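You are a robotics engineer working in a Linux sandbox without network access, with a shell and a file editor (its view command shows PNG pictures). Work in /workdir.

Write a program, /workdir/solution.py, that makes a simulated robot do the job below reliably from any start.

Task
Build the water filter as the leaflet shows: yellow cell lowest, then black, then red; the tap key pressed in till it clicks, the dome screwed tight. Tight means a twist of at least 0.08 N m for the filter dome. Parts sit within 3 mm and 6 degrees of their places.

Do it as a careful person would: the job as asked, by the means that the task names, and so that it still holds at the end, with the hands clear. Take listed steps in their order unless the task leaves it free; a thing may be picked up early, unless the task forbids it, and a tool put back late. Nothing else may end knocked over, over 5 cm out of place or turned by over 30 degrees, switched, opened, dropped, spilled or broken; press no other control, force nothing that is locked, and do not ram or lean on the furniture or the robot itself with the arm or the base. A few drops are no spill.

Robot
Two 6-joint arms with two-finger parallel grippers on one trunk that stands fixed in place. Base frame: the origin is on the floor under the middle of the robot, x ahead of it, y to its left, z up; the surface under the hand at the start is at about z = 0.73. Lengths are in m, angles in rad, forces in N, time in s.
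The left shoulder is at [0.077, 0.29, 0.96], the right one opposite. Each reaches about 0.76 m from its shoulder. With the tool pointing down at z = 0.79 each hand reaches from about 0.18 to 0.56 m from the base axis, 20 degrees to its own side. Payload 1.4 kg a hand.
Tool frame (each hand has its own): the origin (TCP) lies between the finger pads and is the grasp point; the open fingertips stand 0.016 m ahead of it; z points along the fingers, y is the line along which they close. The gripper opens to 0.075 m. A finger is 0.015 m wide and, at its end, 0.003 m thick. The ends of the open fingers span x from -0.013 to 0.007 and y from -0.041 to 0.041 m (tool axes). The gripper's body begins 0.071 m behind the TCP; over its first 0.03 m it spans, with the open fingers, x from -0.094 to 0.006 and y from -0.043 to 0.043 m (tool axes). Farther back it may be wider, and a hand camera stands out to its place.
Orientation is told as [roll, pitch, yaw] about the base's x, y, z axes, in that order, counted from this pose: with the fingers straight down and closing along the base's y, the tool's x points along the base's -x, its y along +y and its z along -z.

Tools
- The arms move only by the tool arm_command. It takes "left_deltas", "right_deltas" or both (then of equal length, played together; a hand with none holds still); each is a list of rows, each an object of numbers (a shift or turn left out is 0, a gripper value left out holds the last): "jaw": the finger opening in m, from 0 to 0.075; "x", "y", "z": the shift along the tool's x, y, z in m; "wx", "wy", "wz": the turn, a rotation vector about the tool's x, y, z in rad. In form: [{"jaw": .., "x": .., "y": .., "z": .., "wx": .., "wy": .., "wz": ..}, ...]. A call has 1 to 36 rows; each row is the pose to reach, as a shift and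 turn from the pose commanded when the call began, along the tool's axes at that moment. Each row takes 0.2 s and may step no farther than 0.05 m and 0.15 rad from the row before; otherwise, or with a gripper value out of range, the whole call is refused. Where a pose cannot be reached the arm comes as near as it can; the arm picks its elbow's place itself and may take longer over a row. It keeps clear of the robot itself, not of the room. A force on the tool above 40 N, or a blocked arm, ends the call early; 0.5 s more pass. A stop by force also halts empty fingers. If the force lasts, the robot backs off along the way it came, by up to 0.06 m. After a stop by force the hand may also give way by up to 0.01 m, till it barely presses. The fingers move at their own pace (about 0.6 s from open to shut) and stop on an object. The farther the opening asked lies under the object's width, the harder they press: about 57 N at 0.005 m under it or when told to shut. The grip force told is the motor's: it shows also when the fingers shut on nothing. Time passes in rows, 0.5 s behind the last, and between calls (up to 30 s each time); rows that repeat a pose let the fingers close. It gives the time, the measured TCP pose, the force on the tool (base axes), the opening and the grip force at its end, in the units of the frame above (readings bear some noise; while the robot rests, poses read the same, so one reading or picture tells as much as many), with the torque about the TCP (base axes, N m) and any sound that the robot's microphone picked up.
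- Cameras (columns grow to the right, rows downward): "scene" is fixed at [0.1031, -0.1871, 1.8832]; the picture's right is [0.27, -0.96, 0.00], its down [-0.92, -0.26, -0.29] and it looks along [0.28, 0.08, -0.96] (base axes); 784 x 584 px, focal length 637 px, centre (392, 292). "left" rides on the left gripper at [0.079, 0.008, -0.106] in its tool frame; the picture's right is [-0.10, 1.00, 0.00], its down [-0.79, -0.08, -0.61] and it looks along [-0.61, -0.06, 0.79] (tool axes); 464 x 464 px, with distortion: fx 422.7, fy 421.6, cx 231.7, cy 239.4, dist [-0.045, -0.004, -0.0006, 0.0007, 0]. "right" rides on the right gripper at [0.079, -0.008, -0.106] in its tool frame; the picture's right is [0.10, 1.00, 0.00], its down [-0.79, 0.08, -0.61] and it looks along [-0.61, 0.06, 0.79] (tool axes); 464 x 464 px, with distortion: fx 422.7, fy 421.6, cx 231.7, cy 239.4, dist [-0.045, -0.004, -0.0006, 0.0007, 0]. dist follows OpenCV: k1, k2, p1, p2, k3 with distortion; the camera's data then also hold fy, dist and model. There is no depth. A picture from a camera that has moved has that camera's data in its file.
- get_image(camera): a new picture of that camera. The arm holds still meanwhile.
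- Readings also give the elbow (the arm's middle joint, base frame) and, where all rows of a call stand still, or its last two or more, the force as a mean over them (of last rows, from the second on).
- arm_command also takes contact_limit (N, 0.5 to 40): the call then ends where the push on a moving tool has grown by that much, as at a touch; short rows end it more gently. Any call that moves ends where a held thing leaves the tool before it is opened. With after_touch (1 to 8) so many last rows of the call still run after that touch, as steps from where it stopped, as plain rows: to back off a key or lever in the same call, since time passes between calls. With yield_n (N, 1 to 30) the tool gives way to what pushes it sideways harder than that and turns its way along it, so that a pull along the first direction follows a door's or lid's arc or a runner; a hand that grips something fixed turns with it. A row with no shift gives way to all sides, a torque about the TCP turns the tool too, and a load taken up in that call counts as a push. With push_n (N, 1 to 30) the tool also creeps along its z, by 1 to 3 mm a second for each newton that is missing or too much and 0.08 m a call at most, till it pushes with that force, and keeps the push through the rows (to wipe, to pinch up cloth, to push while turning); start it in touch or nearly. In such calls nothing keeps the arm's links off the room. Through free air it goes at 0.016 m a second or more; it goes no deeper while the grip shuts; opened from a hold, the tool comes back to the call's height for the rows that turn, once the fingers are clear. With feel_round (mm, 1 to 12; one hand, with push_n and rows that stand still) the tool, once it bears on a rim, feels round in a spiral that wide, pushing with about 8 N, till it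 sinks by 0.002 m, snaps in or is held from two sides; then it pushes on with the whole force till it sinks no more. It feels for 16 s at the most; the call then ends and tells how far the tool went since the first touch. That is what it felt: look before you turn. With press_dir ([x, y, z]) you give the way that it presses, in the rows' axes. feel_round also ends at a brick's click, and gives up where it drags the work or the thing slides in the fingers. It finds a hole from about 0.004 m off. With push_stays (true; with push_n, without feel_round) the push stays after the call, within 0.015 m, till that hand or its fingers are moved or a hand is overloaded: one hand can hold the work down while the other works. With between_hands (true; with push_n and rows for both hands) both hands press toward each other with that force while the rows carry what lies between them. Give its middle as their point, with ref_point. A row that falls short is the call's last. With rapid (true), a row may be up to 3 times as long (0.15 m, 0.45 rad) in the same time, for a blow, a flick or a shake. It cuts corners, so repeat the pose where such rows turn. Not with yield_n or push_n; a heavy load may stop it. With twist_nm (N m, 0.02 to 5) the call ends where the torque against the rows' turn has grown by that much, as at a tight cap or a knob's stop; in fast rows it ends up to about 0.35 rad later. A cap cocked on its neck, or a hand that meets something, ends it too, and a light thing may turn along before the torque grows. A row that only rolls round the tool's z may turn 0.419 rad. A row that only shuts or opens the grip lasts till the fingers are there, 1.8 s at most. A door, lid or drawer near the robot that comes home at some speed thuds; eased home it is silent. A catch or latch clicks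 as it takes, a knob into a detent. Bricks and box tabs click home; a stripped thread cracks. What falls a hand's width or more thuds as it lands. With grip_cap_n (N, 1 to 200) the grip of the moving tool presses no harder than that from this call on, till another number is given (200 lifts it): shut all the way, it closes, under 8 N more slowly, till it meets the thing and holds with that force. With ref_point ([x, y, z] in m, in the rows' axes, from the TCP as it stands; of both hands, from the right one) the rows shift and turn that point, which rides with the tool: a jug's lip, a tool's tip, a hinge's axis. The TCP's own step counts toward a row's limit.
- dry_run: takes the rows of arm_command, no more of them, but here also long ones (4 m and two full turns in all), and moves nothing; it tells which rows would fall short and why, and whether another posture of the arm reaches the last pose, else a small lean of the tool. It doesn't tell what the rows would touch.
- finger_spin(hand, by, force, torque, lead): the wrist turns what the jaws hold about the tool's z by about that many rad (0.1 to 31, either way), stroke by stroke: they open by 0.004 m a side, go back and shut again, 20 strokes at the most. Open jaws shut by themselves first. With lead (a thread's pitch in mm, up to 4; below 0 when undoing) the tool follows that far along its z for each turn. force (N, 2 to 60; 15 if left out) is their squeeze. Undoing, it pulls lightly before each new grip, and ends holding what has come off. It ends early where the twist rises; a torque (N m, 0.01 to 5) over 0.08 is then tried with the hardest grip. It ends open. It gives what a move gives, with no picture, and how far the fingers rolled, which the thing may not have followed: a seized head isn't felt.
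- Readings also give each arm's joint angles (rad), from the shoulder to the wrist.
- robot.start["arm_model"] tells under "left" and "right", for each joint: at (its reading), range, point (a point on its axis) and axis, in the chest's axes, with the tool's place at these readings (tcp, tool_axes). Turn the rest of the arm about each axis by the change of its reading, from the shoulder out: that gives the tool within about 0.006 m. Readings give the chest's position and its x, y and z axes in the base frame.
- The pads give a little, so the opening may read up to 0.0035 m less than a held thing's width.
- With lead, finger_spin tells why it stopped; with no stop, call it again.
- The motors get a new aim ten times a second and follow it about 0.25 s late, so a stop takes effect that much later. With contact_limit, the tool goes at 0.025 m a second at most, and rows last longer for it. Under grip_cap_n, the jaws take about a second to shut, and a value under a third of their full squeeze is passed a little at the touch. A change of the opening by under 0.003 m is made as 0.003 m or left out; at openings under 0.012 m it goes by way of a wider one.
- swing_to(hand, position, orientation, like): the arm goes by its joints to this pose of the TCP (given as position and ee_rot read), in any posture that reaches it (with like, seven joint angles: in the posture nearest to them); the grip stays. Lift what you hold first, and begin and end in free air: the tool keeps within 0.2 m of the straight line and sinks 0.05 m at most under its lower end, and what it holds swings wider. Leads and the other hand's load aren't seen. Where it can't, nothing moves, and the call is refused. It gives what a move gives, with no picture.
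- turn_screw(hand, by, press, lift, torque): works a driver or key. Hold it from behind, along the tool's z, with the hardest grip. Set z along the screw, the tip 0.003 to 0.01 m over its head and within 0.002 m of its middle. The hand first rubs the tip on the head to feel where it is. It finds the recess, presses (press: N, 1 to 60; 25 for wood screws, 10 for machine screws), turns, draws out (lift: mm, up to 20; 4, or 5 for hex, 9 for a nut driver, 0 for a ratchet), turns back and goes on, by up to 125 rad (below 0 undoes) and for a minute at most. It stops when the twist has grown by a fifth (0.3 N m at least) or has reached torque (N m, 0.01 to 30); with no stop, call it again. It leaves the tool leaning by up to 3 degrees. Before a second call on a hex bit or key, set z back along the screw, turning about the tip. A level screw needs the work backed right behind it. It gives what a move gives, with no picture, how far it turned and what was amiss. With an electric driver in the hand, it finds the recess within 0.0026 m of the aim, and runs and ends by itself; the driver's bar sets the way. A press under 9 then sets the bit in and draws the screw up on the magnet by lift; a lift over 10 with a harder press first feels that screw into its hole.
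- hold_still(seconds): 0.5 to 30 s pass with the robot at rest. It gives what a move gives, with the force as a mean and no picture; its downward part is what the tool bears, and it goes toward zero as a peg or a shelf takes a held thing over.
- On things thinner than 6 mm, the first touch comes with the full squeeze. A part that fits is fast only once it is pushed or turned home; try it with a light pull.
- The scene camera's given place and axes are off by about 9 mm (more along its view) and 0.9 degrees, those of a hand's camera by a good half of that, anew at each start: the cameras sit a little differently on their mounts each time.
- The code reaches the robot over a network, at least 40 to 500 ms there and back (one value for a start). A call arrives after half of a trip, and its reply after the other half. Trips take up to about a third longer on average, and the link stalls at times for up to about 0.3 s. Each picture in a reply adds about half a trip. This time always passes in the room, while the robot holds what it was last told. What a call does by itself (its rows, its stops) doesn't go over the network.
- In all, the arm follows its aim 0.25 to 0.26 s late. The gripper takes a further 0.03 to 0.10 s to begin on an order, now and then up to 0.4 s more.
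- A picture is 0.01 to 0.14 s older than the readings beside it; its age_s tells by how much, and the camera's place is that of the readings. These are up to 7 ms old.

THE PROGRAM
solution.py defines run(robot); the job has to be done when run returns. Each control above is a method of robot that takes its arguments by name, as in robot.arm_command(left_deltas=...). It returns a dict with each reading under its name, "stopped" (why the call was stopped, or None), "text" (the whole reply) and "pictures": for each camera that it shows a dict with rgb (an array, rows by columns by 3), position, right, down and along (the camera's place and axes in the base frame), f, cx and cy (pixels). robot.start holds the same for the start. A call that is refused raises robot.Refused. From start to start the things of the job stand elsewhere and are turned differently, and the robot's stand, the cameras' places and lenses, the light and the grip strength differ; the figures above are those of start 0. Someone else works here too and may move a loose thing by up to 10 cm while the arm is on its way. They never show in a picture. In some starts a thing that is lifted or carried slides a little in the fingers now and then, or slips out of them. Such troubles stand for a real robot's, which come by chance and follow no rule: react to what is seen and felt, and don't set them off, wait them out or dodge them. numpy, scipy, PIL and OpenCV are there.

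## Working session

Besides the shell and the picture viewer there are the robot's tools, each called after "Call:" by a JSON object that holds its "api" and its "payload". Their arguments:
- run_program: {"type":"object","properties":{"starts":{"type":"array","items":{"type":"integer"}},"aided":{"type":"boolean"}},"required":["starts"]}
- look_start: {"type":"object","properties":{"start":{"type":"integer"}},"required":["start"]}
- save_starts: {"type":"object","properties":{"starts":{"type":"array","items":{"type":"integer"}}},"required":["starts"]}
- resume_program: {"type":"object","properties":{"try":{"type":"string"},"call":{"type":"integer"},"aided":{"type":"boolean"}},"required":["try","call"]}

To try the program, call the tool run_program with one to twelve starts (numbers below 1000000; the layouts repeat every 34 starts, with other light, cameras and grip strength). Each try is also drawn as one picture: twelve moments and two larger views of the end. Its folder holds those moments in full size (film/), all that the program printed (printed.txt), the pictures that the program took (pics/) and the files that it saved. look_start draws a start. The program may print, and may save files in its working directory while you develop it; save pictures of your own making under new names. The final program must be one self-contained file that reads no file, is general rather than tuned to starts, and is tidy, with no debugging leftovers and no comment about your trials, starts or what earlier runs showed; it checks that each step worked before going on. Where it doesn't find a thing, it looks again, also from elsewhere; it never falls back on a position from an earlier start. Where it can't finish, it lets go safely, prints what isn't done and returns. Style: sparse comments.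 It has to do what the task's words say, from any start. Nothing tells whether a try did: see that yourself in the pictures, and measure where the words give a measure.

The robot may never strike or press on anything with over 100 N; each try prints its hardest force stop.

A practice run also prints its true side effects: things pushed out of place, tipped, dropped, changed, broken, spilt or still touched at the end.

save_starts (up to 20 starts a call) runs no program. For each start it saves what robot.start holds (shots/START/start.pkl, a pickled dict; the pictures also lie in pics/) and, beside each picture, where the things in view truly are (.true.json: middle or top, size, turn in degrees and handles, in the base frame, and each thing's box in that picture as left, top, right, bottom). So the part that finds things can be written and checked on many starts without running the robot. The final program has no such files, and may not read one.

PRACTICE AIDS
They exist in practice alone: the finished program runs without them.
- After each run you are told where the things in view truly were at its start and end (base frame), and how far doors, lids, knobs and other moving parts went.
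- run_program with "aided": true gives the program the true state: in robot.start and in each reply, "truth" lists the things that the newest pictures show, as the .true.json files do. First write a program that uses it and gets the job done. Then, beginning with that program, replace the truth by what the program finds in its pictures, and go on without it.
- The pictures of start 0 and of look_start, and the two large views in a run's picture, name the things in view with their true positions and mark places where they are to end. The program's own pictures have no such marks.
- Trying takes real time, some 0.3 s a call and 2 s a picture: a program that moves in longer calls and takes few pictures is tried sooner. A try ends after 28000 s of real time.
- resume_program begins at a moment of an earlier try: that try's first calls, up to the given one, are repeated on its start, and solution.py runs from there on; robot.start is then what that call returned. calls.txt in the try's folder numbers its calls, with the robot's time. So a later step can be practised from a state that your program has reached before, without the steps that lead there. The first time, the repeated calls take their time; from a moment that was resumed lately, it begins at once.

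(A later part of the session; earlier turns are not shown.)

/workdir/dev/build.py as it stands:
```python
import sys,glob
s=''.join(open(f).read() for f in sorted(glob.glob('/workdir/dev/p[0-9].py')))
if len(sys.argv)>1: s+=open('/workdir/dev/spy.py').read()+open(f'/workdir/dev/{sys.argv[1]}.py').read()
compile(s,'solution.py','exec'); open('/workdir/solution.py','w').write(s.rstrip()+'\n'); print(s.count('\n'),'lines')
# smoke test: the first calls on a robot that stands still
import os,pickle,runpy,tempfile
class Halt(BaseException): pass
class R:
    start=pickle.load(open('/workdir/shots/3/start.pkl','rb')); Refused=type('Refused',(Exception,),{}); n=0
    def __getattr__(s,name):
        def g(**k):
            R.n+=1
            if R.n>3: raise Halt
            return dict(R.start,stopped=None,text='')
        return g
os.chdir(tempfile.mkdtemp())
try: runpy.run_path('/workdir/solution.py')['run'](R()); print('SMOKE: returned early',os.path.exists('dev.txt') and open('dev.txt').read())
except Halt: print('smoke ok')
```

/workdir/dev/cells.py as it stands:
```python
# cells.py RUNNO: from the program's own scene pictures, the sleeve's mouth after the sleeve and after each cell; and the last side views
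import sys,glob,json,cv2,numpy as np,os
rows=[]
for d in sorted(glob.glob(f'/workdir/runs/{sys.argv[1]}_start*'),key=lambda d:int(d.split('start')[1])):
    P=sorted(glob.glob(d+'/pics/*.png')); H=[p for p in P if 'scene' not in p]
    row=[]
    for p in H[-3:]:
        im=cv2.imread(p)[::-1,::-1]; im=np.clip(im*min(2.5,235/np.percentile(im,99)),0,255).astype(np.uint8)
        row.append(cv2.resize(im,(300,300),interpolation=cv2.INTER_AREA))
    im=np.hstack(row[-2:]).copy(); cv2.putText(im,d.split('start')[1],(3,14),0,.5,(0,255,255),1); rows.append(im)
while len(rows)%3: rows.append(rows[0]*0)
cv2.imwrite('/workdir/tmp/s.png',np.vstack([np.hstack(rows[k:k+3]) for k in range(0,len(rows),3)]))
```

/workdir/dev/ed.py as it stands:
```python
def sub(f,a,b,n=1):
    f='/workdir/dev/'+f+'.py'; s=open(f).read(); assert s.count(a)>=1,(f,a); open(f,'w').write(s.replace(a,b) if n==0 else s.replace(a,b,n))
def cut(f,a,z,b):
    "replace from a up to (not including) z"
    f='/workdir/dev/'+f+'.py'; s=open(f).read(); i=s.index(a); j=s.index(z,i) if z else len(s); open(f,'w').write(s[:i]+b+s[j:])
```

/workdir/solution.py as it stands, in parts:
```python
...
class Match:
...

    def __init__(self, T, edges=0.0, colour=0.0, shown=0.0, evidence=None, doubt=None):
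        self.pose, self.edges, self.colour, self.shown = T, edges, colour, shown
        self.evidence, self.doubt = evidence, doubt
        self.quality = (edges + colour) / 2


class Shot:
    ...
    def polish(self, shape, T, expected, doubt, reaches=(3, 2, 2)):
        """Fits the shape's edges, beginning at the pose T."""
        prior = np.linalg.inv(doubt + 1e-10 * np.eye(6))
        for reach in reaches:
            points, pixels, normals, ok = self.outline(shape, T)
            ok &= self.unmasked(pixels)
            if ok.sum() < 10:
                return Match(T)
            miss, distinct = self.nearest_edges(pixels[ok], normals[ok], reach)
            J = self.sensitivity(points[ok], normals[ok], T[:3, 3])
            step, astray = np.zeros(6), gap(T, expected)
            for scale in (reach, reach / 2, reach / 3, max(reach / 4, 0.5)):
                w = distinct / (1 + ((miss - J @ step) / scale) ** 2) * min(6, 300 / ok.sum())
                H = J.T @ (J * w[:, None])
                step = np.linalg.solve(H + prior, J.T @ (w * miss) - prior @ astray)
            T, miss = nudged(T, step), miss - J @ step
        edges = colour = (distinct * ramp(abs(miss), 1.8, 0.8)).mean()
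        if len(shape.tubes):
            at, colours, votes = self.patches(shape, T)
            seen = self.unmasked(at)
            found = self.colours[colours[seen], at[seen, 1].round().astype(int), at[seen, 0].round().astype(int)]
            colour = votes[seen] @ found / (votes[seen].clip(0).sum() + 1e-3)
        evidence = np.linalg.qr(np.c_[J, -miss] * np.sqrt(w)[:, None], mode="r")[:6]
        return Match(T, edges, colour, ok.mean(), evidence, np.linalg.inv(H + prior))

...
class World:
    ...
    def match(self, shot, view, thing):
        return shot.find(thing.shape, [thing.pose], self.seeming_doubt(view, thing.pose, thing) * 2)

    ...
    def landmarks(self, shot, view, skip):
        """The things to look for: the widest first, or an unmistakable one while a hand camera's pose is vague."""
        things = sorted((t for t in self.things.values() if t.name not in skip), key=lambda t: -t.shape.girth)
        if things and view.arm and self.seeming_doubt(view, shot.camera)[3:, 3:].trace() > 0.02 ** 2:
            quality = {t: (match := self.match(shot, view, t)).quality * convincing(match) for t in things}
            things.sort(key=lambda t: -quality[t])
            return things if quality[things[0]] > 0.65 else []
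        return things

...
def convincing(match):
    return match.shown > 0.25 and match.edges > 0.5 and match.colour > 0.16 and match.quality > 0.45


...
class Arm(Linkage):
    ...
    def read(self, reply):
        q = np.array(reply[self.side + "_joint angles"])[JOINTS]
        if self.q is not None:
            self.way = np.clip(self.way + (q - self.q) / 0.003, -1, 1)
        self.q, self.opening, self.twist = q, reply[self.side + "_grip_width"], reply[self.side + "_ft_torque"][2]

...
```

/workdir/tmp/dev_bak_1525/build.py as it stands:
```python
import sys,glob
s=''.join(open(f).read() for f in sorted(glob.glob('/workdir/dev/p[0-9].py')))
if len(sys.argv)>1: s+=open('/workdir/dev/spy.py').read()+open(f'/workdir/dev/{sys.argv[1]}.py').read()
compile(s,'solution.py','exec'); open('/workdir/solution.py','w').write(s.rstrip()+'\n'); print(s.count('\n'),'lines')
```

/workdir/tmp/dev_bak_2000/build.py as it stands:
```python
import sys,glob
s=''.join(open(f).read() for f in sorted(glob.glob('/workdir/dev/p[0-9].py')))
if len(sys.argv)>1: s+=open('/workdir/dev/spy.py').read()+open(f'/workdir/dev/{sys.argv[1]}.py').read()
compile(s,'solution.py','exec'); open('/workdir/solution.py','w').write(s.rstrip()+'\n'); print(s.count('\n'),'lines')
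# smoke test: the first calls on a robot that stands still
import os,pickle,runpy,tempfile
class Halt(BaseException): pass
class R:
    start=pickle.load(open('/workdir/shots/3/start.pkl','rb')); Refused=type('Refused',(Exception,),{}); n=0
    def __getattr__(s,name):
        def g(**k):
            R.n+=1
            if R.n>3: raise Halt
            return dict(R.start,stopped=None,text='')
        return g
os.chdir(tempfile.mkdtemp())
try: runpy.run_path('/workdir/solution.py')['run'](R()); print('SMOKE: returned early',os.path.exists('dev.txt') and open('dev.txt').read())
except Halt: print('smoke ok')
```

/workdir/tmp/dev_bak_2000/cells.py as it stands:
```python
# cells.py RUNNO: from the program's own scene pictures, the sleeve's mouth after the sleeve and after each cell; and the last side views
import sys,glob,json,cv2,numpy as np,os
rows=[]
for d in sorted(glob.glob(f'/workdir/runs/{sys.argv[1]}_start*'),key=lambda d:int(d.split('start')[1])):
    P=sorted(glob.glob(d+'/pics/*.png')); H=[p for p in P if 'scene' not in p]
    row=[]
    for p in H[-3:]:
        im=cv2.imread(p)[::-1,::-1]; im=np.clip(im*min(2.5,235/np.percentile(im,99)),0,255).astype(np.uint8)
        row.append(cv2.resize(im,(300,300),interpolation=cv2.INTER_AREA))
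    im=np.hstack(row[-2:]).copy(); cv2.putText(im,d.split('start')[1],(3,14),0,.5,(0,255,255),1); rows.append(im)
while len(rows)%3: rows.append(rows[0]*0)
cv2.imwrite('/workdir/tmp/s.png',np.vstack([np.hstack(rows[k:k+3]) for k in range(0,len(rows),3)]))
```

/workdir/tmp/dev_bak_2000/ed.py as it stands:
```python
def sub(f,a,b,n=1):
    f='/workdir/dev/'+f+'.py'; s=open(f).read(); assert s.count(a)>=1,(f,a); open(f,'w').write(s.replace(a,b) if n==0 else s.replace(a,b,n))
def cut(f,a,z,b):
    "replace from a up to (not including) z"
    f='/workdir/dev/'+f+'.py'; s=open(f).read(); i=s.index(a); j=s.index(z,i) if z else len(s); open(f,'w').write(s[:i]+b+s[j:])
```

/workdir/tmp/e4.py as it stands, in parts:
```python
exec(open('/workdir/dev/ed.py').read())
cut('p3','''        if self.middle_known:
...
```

```bash
cd /workdir; python - <<'E'
exec(open('/workdir/dev/ed.py').read())
sub('p2',"shown=0.0, evidence=None, doubt=None):","shown=0.0, evidence=None):")
sub('p2',"        self.evidence, self.doubt = evidence, doubt\n        self.quality = (edges + colour) / 2\n","        self.evidence, self.quality = evidence, (edges + colour) / 2\n")
sub('p2',"ok.mean(), evidence, np.linalg.inv(H + prior))","ok.mean(), evidence)")
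sub('p3',"""            quality = {t: (match := self.match(shot, view, t)).quality * convincing(match) for t in things}
""","""            matches = {thing: self.match(shot, view, thing) for thing in things}
            quality = {thing: match.quality * convincing(match) for thing, match in matches.items()}
""")
E
grep -n "Match(" dev/p*.py; grep -n "\(match\|found\|moved\|stayed\|rival\|seen\|usual\|odd\|turned\|likeliest\)\.doubt" dev/p*.py; python dev/build.py; awk 'length>120' solution.py; cp solution.py tmp/solution_031.py; cp -r dev tmp/dev_bak_2245
```

```text
dev/p2.py:369:                return Match(T)
dev/p2.py:385:        return Match(T, edges, colour, ok.mean(), evidence)
dev/p2.py:418:        matches = [Match(None)]
dev/p2.py:425:            matches.append(match if allowed(match.pose, 0.007) else Match(None))
2182 lines
smoke ok
```

Call:
{"api": "run_program", "payload": {"starts": [425,426,427,428,429,430,431,432,433,434]}}

```text
start 425: the program ran to its end; ended at 728 s after 401 calls; force stops 0; side effects: none; picture: runs/031_start425/film.png
truly, at the start (base frame, m): mineral stone case middle [0.287, 0.14, 0.765], turned 16.0 degrees; filter deck middle [0.385, 0.275, 0.755], turned -90.0 degrees; cartridge sleeve middle [0.604, 0.302, 0.774], turned 4.0 degrees; sand cell middle [0.517, -0.199, 0.752], turned 113.0 degrees; charcoal cell middle [0.401, -0.056, 0.752], turned 101.0 degrees; resin cell middle [0.568, -0.236, 0.752], turned 0.0 degrees; tank ring middle [0.484, 0.475, 0.784], turned -170.0 degrees; tank lid middle [0.341, -0.203, 0.761], turned -26.0 degrees; tap key middle [0.337, -0.074, 0.752], turned -43.0 degrees; filter dome middle [0.508, -0.345, 0.768], turned 166.0 degrees; filter tank middle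 [0.461, 0.1, 0.804], turned -90.0 degrees; teak board middle [0.46, 0.1, 0.742], turned -90.0 degrees; red checked towel middle [0.424, -0.637, 0.751], its own corners [[0.417, -0.545, 0.731], [0.355, -0.678, 0.731], [0.43, -0.726, 0.741], [0.454, -0.565, 0.731]], 25% lying open
truly, at the end (base frame, m): mineral stone case middle [0.479, 0.1, 0.787], turned 45.0 degrees; filter deck middle [0.481, 0.101, 0.872], turned -150.0 degrees; cartridge sleeve middle [0.48, 0.101, 0.866], turned -57.0 degrees; sand cell middle [0.48, 0.101, 0.848], turned 98.0 degrees; tank ring middle [0.48, 0.101, 0.914], turned 146.0 degrees; tank lid middle [0.481, 0.101, 0.968], turned 5.0 degrees; tap key middle [0.38, 0.1, 0.804], turned 90.0 degrees; filter dome middle [0.481, 0.101, 0.907], turned 129.0 degrees; filter tank middle [0.461, 0.1, 0.804], turned -90.0 degrees; teak board middle [0.46, 0.1, 0.742], turned -90.0 degrees; red checked towel middle [0.424, -0.637, 0.751], its own corners [[0.417, -0.545, 0.731], [0.355, -0.678, 0.731], [0.43, -0.726, 0.741], [0.454, -0.565, 0.731]], 25% lying open

start 426: the program ran to its end; ended at 892 s after 438 calls; force stops 0; side effects: none; picture: runs/031_start426/film.png
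truly, at the start (base frame, m): mineral stone case middle [0.485, -0.152, 0.765], turned 136.0 degrees; filter deck middle [0.439, 0.208, 0.755], turned -8.0 degrees; cartridge sleeve middle [0.65, 0.147, 0.774], turned 78.0 degrees; sand cell middle [0.373, -0.206, 0.752], turned 98.0 degrees; charcoal cell middle [0.386, -0.306, 0.752], turned -125.0 degrees; resin cell middle [0.577, -0.133, 0.752], turned 118.0 degrees; tank ring middle [0.469, 0.406, 0.784], turned -115.0 degrees; tank lid middle [0.51, -0.394, 0.761], turned 166.0 degrees; tap key middle [0.342, 0.067, 0.752], turned -26.0 degrees; filter dome middle [0.335, -0.086, 0.771], turned -113.0 degrees; filter tank middle [0.511, 0.0, 0.804], turned -90.0 degrees; teak board middle [0.51, 0.0, 0.742], turned -90.0 degrees
truly, at the end (base frame, m): mineral stone case middle [0.53, 0.0, 0.787], turned 150.0 degrees; filter deck middle [0.53, -0.001, 0.872], turned -53.0 degrees; tank ring middle [0.529, -0.002, 0.914], turned -144.0 degrees; tank lid middle [0.529, -0.001, 0.968], turned -150.0 degrees; tap key middle [0.43, 0.0, 0.804], turned 91.0 degrees; filter dome middle [0.53, -0.001, 0.907], turned 178.0 degrees
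the ring slipped out of the fingers; trying again

start 427: the program ran to its end; ended at 861 s after 416 calls; force stops 0; side effects: none; picture: runs/031_start427/film.png
truly, at the start (base frame, m): mineral stone case middle [0.581, 0.361, 0.765], turned 108.0 degrees; filter deck middle [0.42, 0.241, 0.755], turned -113.0 degrees; cartridge sleeve middle [0.654, 0.292, 0.774], turned -92.0 degrees; sand cell middle [0.398, -0.058, 0.752], turned -107.0 degrees; charcoal cell middle [0.584, -0.372, 0.752], turned -141.0 degrees; resin cell middle [0.569, -0.315, 0.752], turned 10.0 degrees; tank ring middle [0.417, 0.441, 0.784], turned 13.0 degrees; tank lid middle [0.43, -0.304, 0.761], turned 76.0 degrees; tap key middle [0.35, 0.067, 0.752], turned 79.0 degrees; filter dome middle [0.473, -0.109, 0.771], turned -15.0 degrees; filter tank middle [0.511, 0.05, 0.804], turned -90.0 degrees; red checked towel middle [0.474, -0.687, 0.751], its own corners [[0.467, -0.595, 0.731], [0.405, -0.728, 0.731], [0.48, -0.776, 0.741], [0.504, -0.615, 0.731]], 25% lying open; wooden tray middle [0.03, -0.565, 0.741], turned 0.0 degrees; teak board middle [0.51, 0.05, 0.742], turned -90.0 degrees
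truly, at the end (base frame, m): mineral stone case middle [0.53, 0.051, 0.787], turned 63.0 degrees; filter deck middle [0.53, 0.051, 0.872], turned -159.0 degrees; tank ring middle [0.53, 0.05, 0.914], turned -31.0 degrees; tank lid middle [0.531, 0.051, 0.968], turned 105.0 degrees; tap key middle [0.43, 0.05, 0.804], turned 88.0 degrees; filter dome middle [0.53, 0.051, 0.907], turned -61.0 degrees

start 428: the program ran to its end; ended at 842 s after 407 calls; force stops 0; side effects: none; picture: runs/031_start428/film.png
truly, at the start (base frame, m): mineral stone case middle [0.543, 0.378, 0.765], turned -166.0 degrees; filter deck middle [0.385, 0.175, 0.755], turned -90.0 degrees; cartridge sleeve middle [0.603, 0.206, 0.774], turned 94.0 degrees; sand cell middle [0.369, -0.244, 0.752], turned 77.0 degrees; charcoal cell middle [0.324, -0.176, 0.752], turned 164.0 degrees; resin cell middle [0.563, -0.139, 0.752], turned -20.0 degrees; tank ring middle [0.394, 0.413, 0.784], turned -153.0 degrees; tank lid middle [0.345, -0.394, 0.761], turned -84.0 degrees; tap key middle [0.528, -0.318, 0.752], turned 137.0 degrees; filter dome middle [0.593, -0.247, 0.771], turned -163.0 degrees; filter tank middle [0.461, 0.0, 0.804], turned -90.0 degrees; teak board middle [0.46, 0.0, 0.742], turned -90.0 degrees; red checked towel middle [0.424, -0.737, 0.751], its own corners [[0.417, -0.645, 0.731], [0.355, -0.778, 0.731], [0.43, -0.826, 0.741], [0.454, -0.665, 0.731]], 25% lying open; wooden tray middle [-0.02, -0.615, 0.741], turned 0.0 degrees
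truly, at the end (base frame, m): mineral stone case middle [0.479, 0.0, 0.787], turned 149.0 degrees; filter deck middle [0.48, 0.0, 0.872], turned -132.0 degrees; tank ring middle [0.479, -0.001, 0.914], turned 148.0 degrees; tank lid middle [0.48, 0.0, 0.968], turned -9.0 degrees; tap key middle [0.38, 0.0, 0.804], turned 90.0 degrees; filter dome middle [0.48, 0.0, 0.907], turned 158.0 degrees; filter tank middle [0.461, 0.0, 0.804], turned -90.0 degrees

start 429: the program ran to its end; ended at 721 s after 414 calls; force stops 0; side effects: none; picture: runs/031_start429/film.png
truly, at the start (base frame, m): mineral stone case middle [0.52, 0.14, 0.765], turned -90.0 degrees; filter deck middle [0.402, 0.194, 0.755], turned -90.0 degrees; cartridge sleeve middle [0.574, 0.205, 0.774], turned 87.0 degrees; sand cell middle [0.565, -0.374, 0.752], turned -67.0 degrees; charcoal cell middle [0.604, -0.141, 0.752], turned 14.0 degrees; resin cell middle [0.302, -0.017, 0.752], turned -140.0 degrees; tank ring middle [0.492, 0.371, 0.784], turned 85.0 degrees; tank lid middle [0.403, -0.345, 0.761], turned -136.0 degrees; tap key middle [0.398, -0.209, 0.752], turned 97.0 degrees; filter dome middle [0.318, -0.089, 0.771], turned 5.0 degrees; filter tank middle [0.461, 0.0, 0.804], turned -90.0 degrees; teak board middle [0.46, 0.0, 0.742], turned -90.0 degrees; red checked towel middle [0.424, -0.737, 0.751], its own corners [[0.417, -0.645, 0.731], [0.355, -0.778, 0.731], [0.43, -0.826, 0.741], [0.454, -0.665, 0.731]], 25% lying open
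truly, at the end (base frame, m): mineral stone case middle [0.481, 0.001, 0.787], turned -104.0 degrees; filter deck middle [0.48, 0.001, 0.872], turned 172.0 degrees; tank ring middle [0.48, 0.002, 0.914], turned 42.0 degrees; tank lid middle [0.48, 0.002, 0.968], turned -105.0 degrees; tap key middle [0.38, 0.001, 0.804], turned 90.0 degrees; filter dome middle [0.48, 0.001, 0.907], turned -72.0 degrees
the deck slipped out of the fingers; trying again
the deck slipped out of the fingers; trying again

start 430: the program ran to its end; ended at 819 s after 433 calls; force stops 0; side effects: none; picture: runs/031_start430/film.png
truly, at the start (base frame, m): mineral stone case middle [0.393, -0.153, 0.765], turned 86.0 degrees; filter deck middle [0.385, 0.175, 0.755], turned -90.0 degrees; cartridge sleeve middle [0.603, 0.274, 0.774], turned 28.0 degrees; sand cell middle [0.556, -0.33, 0.752], turned 46.0 degrees; charcoal cell middle [0.29, -0.149, 0.752], turned 121.0 degrees; resin cell middle [0.576, -0.231, 0.752], turned 171.0 degrees; tank ring middle [0.424, 0.377, 0.784], turned -128.0 degrees; tank lid middle [0.346, -0.396, 0.761], turned -122.0 degrees; tap key middle [0.601, 0.133, 0.752], turned 122.0 degrees; filter dome middle [0.536, -0.415, 0.771], turned -140.0 degrees; filter tank middle [0.461, 0.0, 0.804], turned -90.0 degrees; teak board middle [0.46, 0.0, 0.742], turned -90.0 degrees; red checked towel middle [0.424, -0.737, 0.751], its own corners [[0.417, -0.645, 0.731], [0.355, -0.778, 0.731], [0.43, -0.826, 0.741], [0.454, -0.665, 0.731]], 25% lying open; wooden tray middle [-0.02, -0.615, 0.741], turned 0.0 degrees
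truly, at the end (base frame, m): mineral stone case middle [0.48, -0.001, 0.787], turned 101.0 degrees; filter deck middle [0.481, 0.001, 0.872], turned -132.0 degrees; tank ring middle [0.479, 0.001, 0.914], turned -170.0 degrees; tank lid middle [0.479, 0.0, 0.968], turned -46.0 degrees; tap key middle [0.38, 0.0, 0.804], turned 90.0 degrees; filter dome middle [0.481, 0.001, 0.907], turned -166.0 degrees; red checked towel middle [0.424, -0.737, 0.751], its own corners [[0.417, -0.645, 0.731], [0.355, -0.778, 0.731], [0.43, -0.826, 0.741], [0.454, -0.665, 0.731]], 25% lying open
the lid lay off centre; trying again

start 431: the program ran to its end; ended at 717 s after 405 calls; force stops 0; side effects: none; picture: runs/031_start431/film.png
truly, at the start (base frame, m): mineral stone case middle [0.304, -0.074, 0.765], turned 84.0 degrees; filter deck middle [0.385, 0.175, 0.755], turned -90.0 degrees; cartridge sleeve middle [0.514, 0.184, 0.774], turned 160.0 degrees; sand cell middle [0.506, -0.385, 0.752], turned 167.0 degrees; charcoal cell middle [0.466, -0.131, 0.752], turned 27.0 degrees; resin cell middle [0.588, -0.223, 0.752], turned -78.0 degrees; tank ring middle [0.531, 0.373, 0.784], turned 159.0 degrees; tank lid middle [0.349, -0.322, 0.761], turned -94.0 degrees; tap key middle [0.57, -0.141, 0.752], turned -137.0 degrees; filter dome middle [0.32, -0.173, 0.771], turned -26.0 degrees; filter tank middle [0.461, 0.0, 0.804], turned -90.0 degrees; teak board middle [0.46, 0.0, 0.742], turned -90.0 degrees; red checked towel middle [0.424, -0.737, 0.751], its own corners [[0.417, -0.645, 0.731], [0.355, -0.778, 0.731], [0.431, -0.826, 0.741], [0.454, -0.665, 0.731]], 25% lying open; wooden tray middle [-0.02, -0.615, 0.741], turned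 0.0 degrees
truly, at the end (base frame, m): mineral stone case middle [0.479, -0.001, 0.787], turned 54.0 degrees; filter deck middle [0.48, 0.001, 0.872], turned -162.0 degrees; tank ring middle [0.48, 0.0, 0.914], turned 116.0 degrees; tank lid middle [0.48, 0.001, 0.968], turned -34.0 degrees; tap key middle [0.38, 0.0, 0.804], turned 90.0 degrees; filter dome middle [0.48, 0.001, 0.907], turned -145.0 degrees

start 432: the program ran to its end; ended at 756 s after 417 calls; force stops 0; side effects: none; picture: runs/031_start432/film.png
truly, at the start (base frame, m): mineral stone case middle [0.587, 0.157, 0.765], turned 100.0 degrees; filter deck middle [0.385, 0.175, 0.755], turned -90.0 degrees; cartridge sleeve middle [0.582, 0.321, 0.774], turned 61.0 degrees; sand cell middle [0.518, -0.269, 0.752], turned -113.0 degrees; charcoal cell middle [0.311, -0.046, 0.752], turned 49.0 degrees; resin cell middle [0.325, -0.182, 0.752], turned 89.0 degrees; tank ring middle [0.414, 0.393, 0.784], turned -118.0 degrees; tank lid middle [0.381, -0.334, 0.761], turned 77.0 degrees; tap key middle [0.443, -0.123, 0.752], turned 78.0 degrees; filter dome middle [0.508, -0.195, 0.771], turned -167.0 degrees; filter tank middle [0.461, 0.0, 0.804], turned -90.0 degrees; teak board middle [0.46, 0.0, 0.742], turned -90.0 degrees; red checked towel middle [0.424, -0.737, 0.751], its own corners [[0.417, -0.645, 0.731], [0.355, -0.778, 0.731], [0.43, -0.826, 0.741], [0.454, -0.665, 0.731]], 25% lying open
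truly, at the end (base frame, m): mineral stone case middle [0.48, 0.001, 0.787], turned 84.0 degrees; filter deck middle [0.482, -0.001, 0.872], turned -135.0 degrees; tank ring middle [0.481, -0.001, 0.914], turned -173.0 degrees; tank lid middle [0.482, -0.001, 0.968], turned 105.0 degrees; tap key middle [0.381, 0.0, 0.804], turned 90.0 degrees; filter dome middle [0.482, -0.001, 0.907], turned 148.0 degrees
the case is not where it was; trying again

start 433: the program ran to its end; ended at 800 s after 447 calls; force stops 0; side effects: none; picture: runs/031_start433/film.png
truly, at the start (base frame, m): mineral stone case middle [0.464, 0.171, 0.765], turned -54.0 degrees; filter deck middle [0.335, 0.175, 0.755], turned -90.0 degrees; cartridge sleeve middle [0.558, 0.226, 0.774], turned 40.0 degrees; sand cell middle [0.467, -0.273, 0.752], turned -114.0 degrees; charcoal cell middle [0.538, -0.176, 0.752], turned 97.0 degrees; resin cell middle [0.502, -0.413, 0.752], turned 160.0 degrees; tank ring middle [0.433, 0.374, 0.784], turned -43.0 degrees; tank lid middle [0.31, -0.364, 0.761], turned -126.0 degrees; tap key middle [0.251, -0.041, 0.752], turned 3.0 degrees; filter dome middle [0.385, -0.185, 0.771], turned 35.0 degrees; filter tank middle [0.411, 0.0, 0.804], turned -90.0 degrees; teak board middle [0.41, 0.0, 0.742], turned -90.0 degrees; red checked towel middle [0.374, -0.737, 0.751], its own corners [[0.367, -0.645, 0.731], [0.305, -0.778, 0.731], [0.38, -0.826, 0.741], [0.404, -0.665, 0.731]], 25% lying open; filter leaflet middle [0.691, -0.31, 0.863], turned -90.0 degrees
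truly, at the end (base frame, m): mineral stone case middle [0.429, 0.0, 0.787], turned -99.0 degrees; filter deck middle [0.431, 0.0, 0.872], turned -116.0 degrees; cartridge sleeve middle [0.43, 0.0, 0.866], turned -2.0 degrees; sand cell middle [0.43, -0.001, 0.848], turned -77.0 degrees; tank ring middle [0.43, -0.001, 0.914], turned -136.0 degrees; tank lid middle [0.43, -0.001, 0.968], turned -59.0 degrees; tap key middle [0.33, 0.0, 0.804], turned 89.0 degrees; filter dome middle [0.431, 0.0, 0.907], turned 9.0 degrees; filter tank middle [0.411, 0.0, 0.804], turned -90.0 degrees; teak board middle [0.41, 0.0, 0.742], turned -90.0 degrees
the case slipped out of the fingers; trying again
the lid slipped out of the fingers; trying again

start 434: the program ran to its end; ended at 749 s after 397 calls; force stops 0; side effects: none; picture: runs/031_start434/film.png
truly, at the start (base frame, m): mineral stone case middle [0.525, 0.428, 0.765], turned -138.0 degrees; filter deck middle [0.385, 0.225, 0.755], turned -90.0 degrees; cartridge sleeve middle [0.609, 0.112, 0.774], turned -172.0 degrees; sand cell middle [0.314, -0.046, 0.752], turned -39.0 degrees; charcoal cell middle [0.505, -0.276, 0.752], turned 31.0 degrees; resin cell middle [0.577, -0.217, 0.752], turned -107.0 degrees; tank ring middle [0.372, 0.413, 0.784], turned 33.0 degrees; tank lid middle [0.365, -0.353, 0.761], turned -79.0 degrees; tap key middle [0.605, 0.208, 0.752], turned 159.0 degrees; filter dome middle [0.419, -0.122, 0.771], turned 147.0 degrees; filter tank middle [0.461, 0.05, 0.804], turned -90.0 degrees; red checked towel middle [0.424, -0.687, 0.751], its own corners [[0.417, -0.595, 0.731], [0.355, -0.728, 0.731], [0.43, -0.776, 0.741], [0.454, -0.615, 0.731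]], 25% lying open; teak board middle [0.46, 0.05, 0.742], turned -90.0 degrees; wooden tray middle [-0.02, -0.565, 0.741], turned 0.0 degrees
truly, at the end (base frame, m): mineral stone case middle [0.48, 0.05, 0.787], turned 176.0 degrees; filter deck middle [0.481, 0.05, 0.872], turned -118.0 degrees; tank ring middle [0.48, 0.049, 0.914], turned -29.0 degrees; tank lid middle [0.481, 0.049, 0.968], turned -19.0 degrees; tap key middle [0.38, 0.05, 0.804], turned 89.0 degrees; filter dome middle [0.481, 0.05, 0.907], turned 103.0 degrees; red checked towel middle [0.424, -0.687, 0.751], its own corners [[0.417, -0.595, 0.731], [0.355, -0.728, 0.731], [0.43, -0.776, 0.741], [0.454, -0.615, 0.731]], 25% lying open
```

```bash
cd /workdir; cat dev/order.py | head -30; python dev/order.py 031; cp tmp/s.png tmp/order031.png; python dev/cells.py 031
```

```text
# order.py RUNNO: the sleeve's mouth in the scene pictures, from the deck on
import sys,glob,json,cv2,numpy as np,re,pickle
TR=pickle.load(open('/workdir/tmp/truth.pkl','rb')); rows=[]
for d in sorted(glob.glob(f'/workdir/runs/{sys.argv[1]}_start*'),key=lambda d:int(d.split('start')[1])):
    n=int(d.split('start')[1]); t=json.load(open(glob.glob(f'/workdir/shots/{n%34}/pics/*scene.true.json')[0]))
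    t=t if isinstance(t,list) else next(v for v in t.values() if isinstance(v,list)); c=np.array(next(x for x in t if x['name']=='filter tank')['centre'])+[.019,0,.09]
    row=[]
    for p in sorted(glob.glob(d+'/pics/*scene.png'))[-11:-2]:
        j=json.load(open(p[:-3]+'json')); v=c-j['position']; u=np.array([v@j['right'],v@j['down']])/(v@j['along'])*j['f']+[j['cx'],j['cy']]
        im=cv2.getRectSubPix(cv2.imread(p),(80,80),tuple(u.tolist())); im=np.clip(im*min(2.5,235/np.percentile(im,99)),0,255).astype(np.uint8)
        row.append(cv2.resize(im,(110,110),interpolation=cv2.INTER_CUBIC))
    im=np.hstack(row).copy(); cv2.putText(im,str(n),(3,14),0,.5,(0,255,255),1); rows.append(im)
cv2.imwrite('/workdir/tmp/s.png',np.vstack(rows))
```

View /workdir/tmp/order031.png

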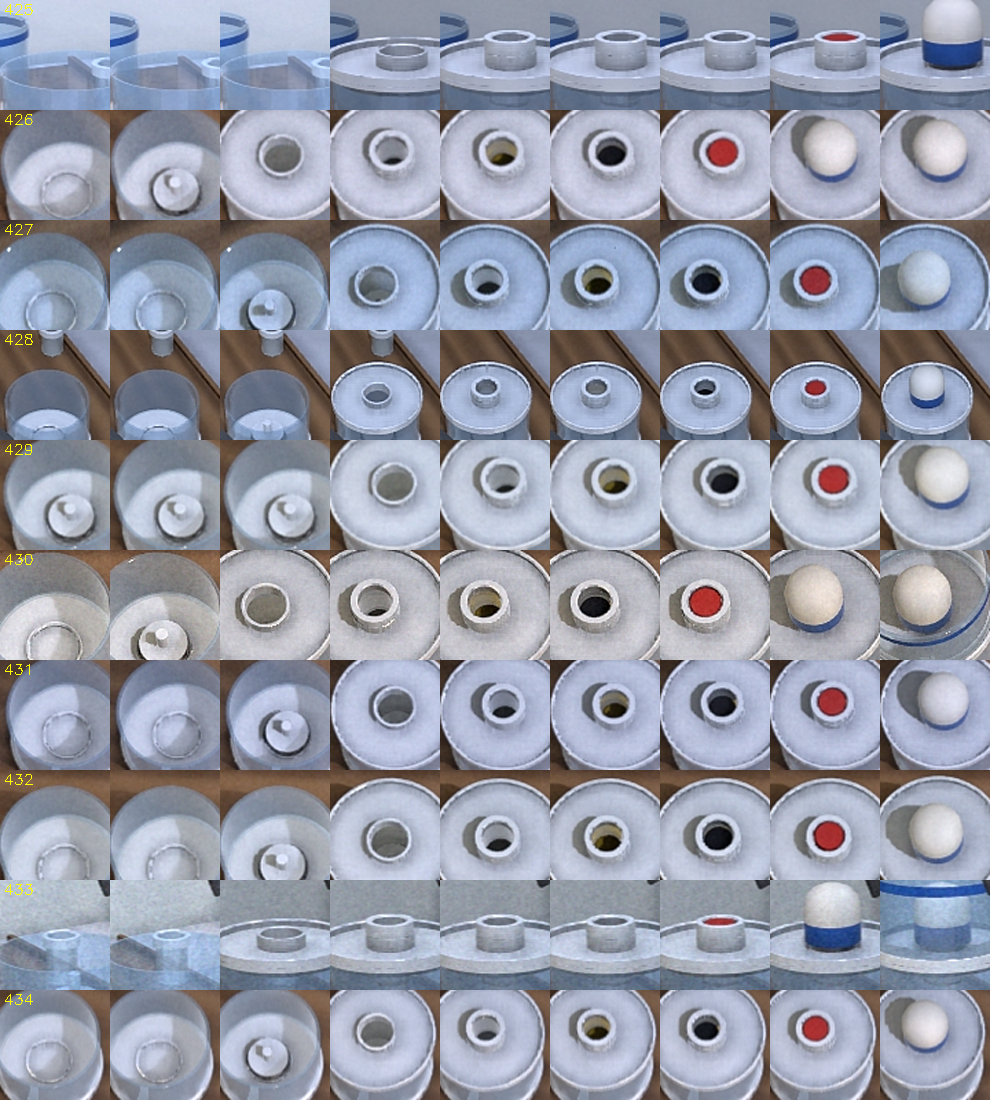

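View /workdir/tmp/s.png

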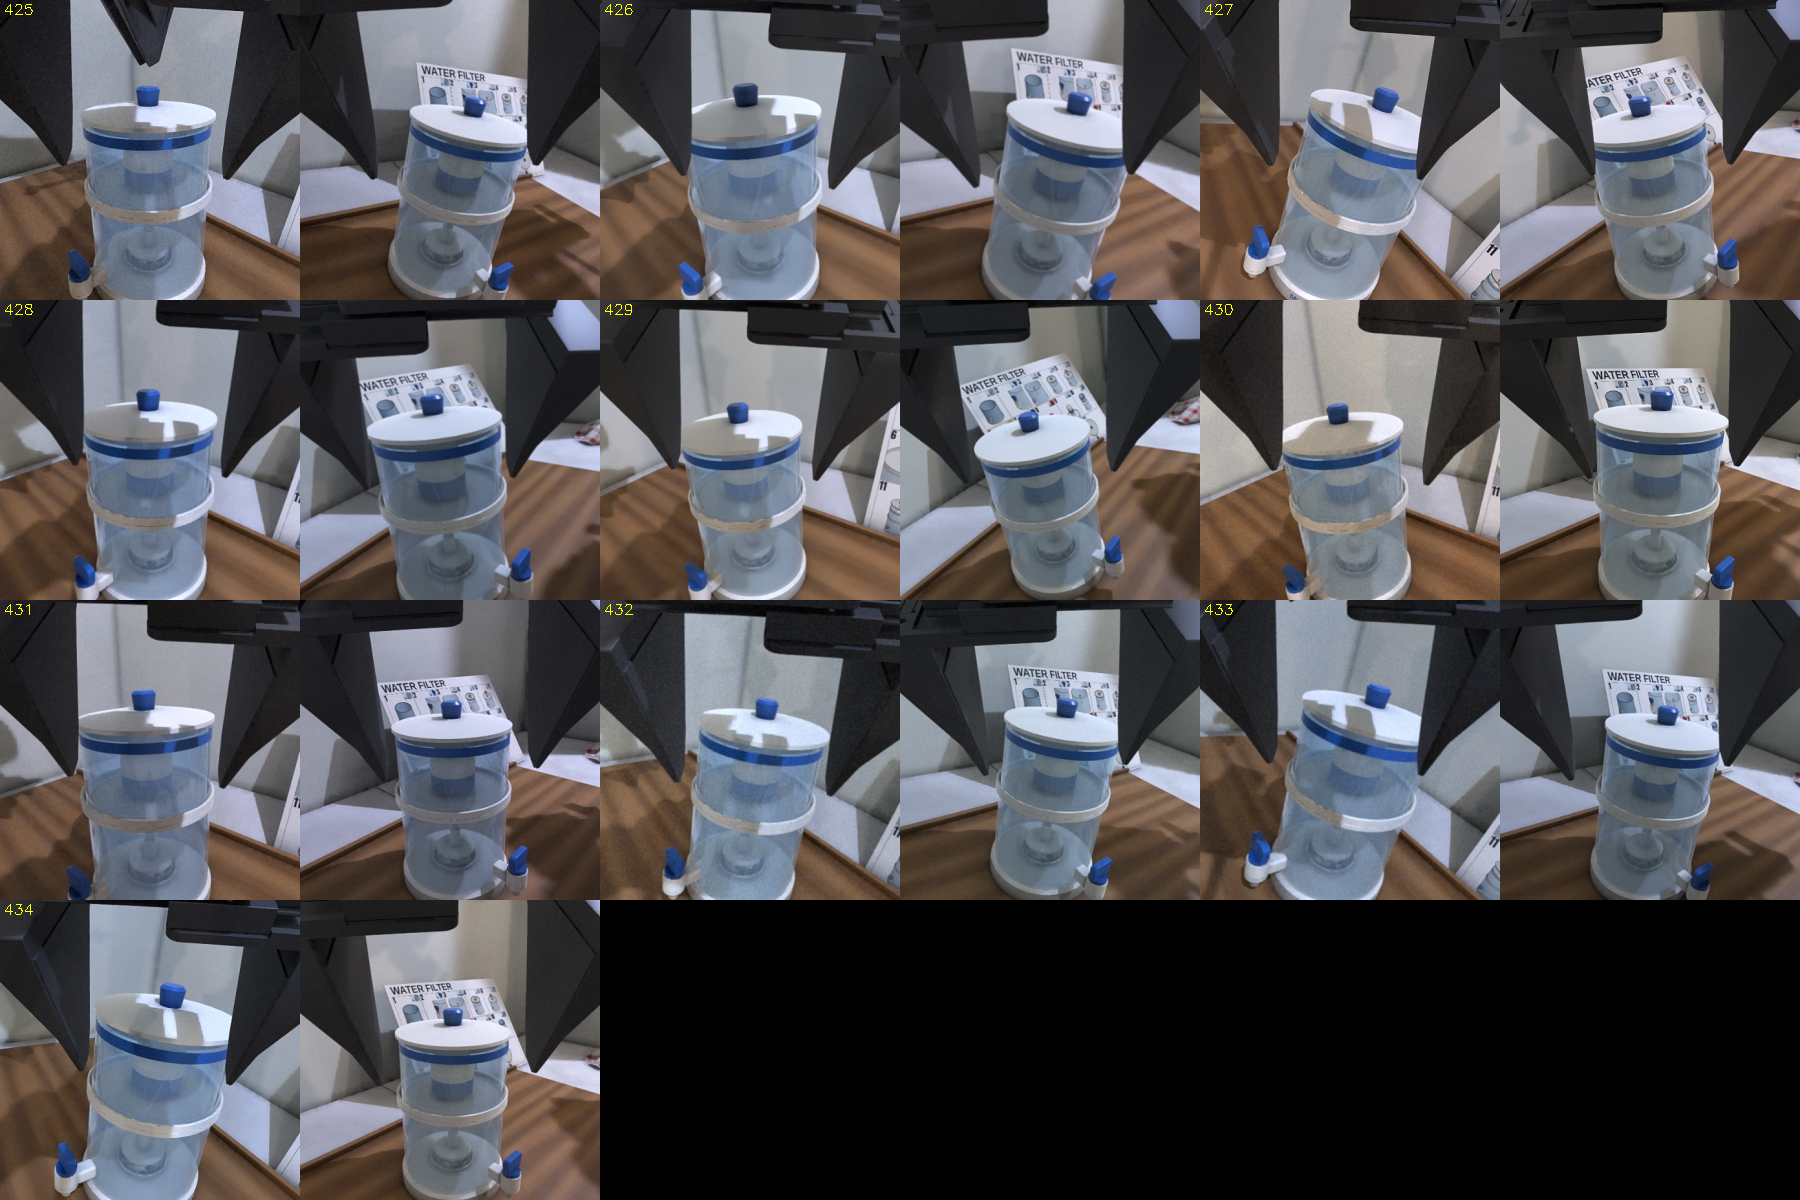

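```bash
cd /workdir && cmp solution.py tmp/solution_031.py && echo same && python -m py_compile solution.py && echo compiles && wc -l solution.py && grep -nE "open\(|pickle|truth|imwrite|\.save\(|np\.load|json" solution.py | head; grep -c "#" solution.py
```

```text
same
compiles
2182 solution.py
12
```

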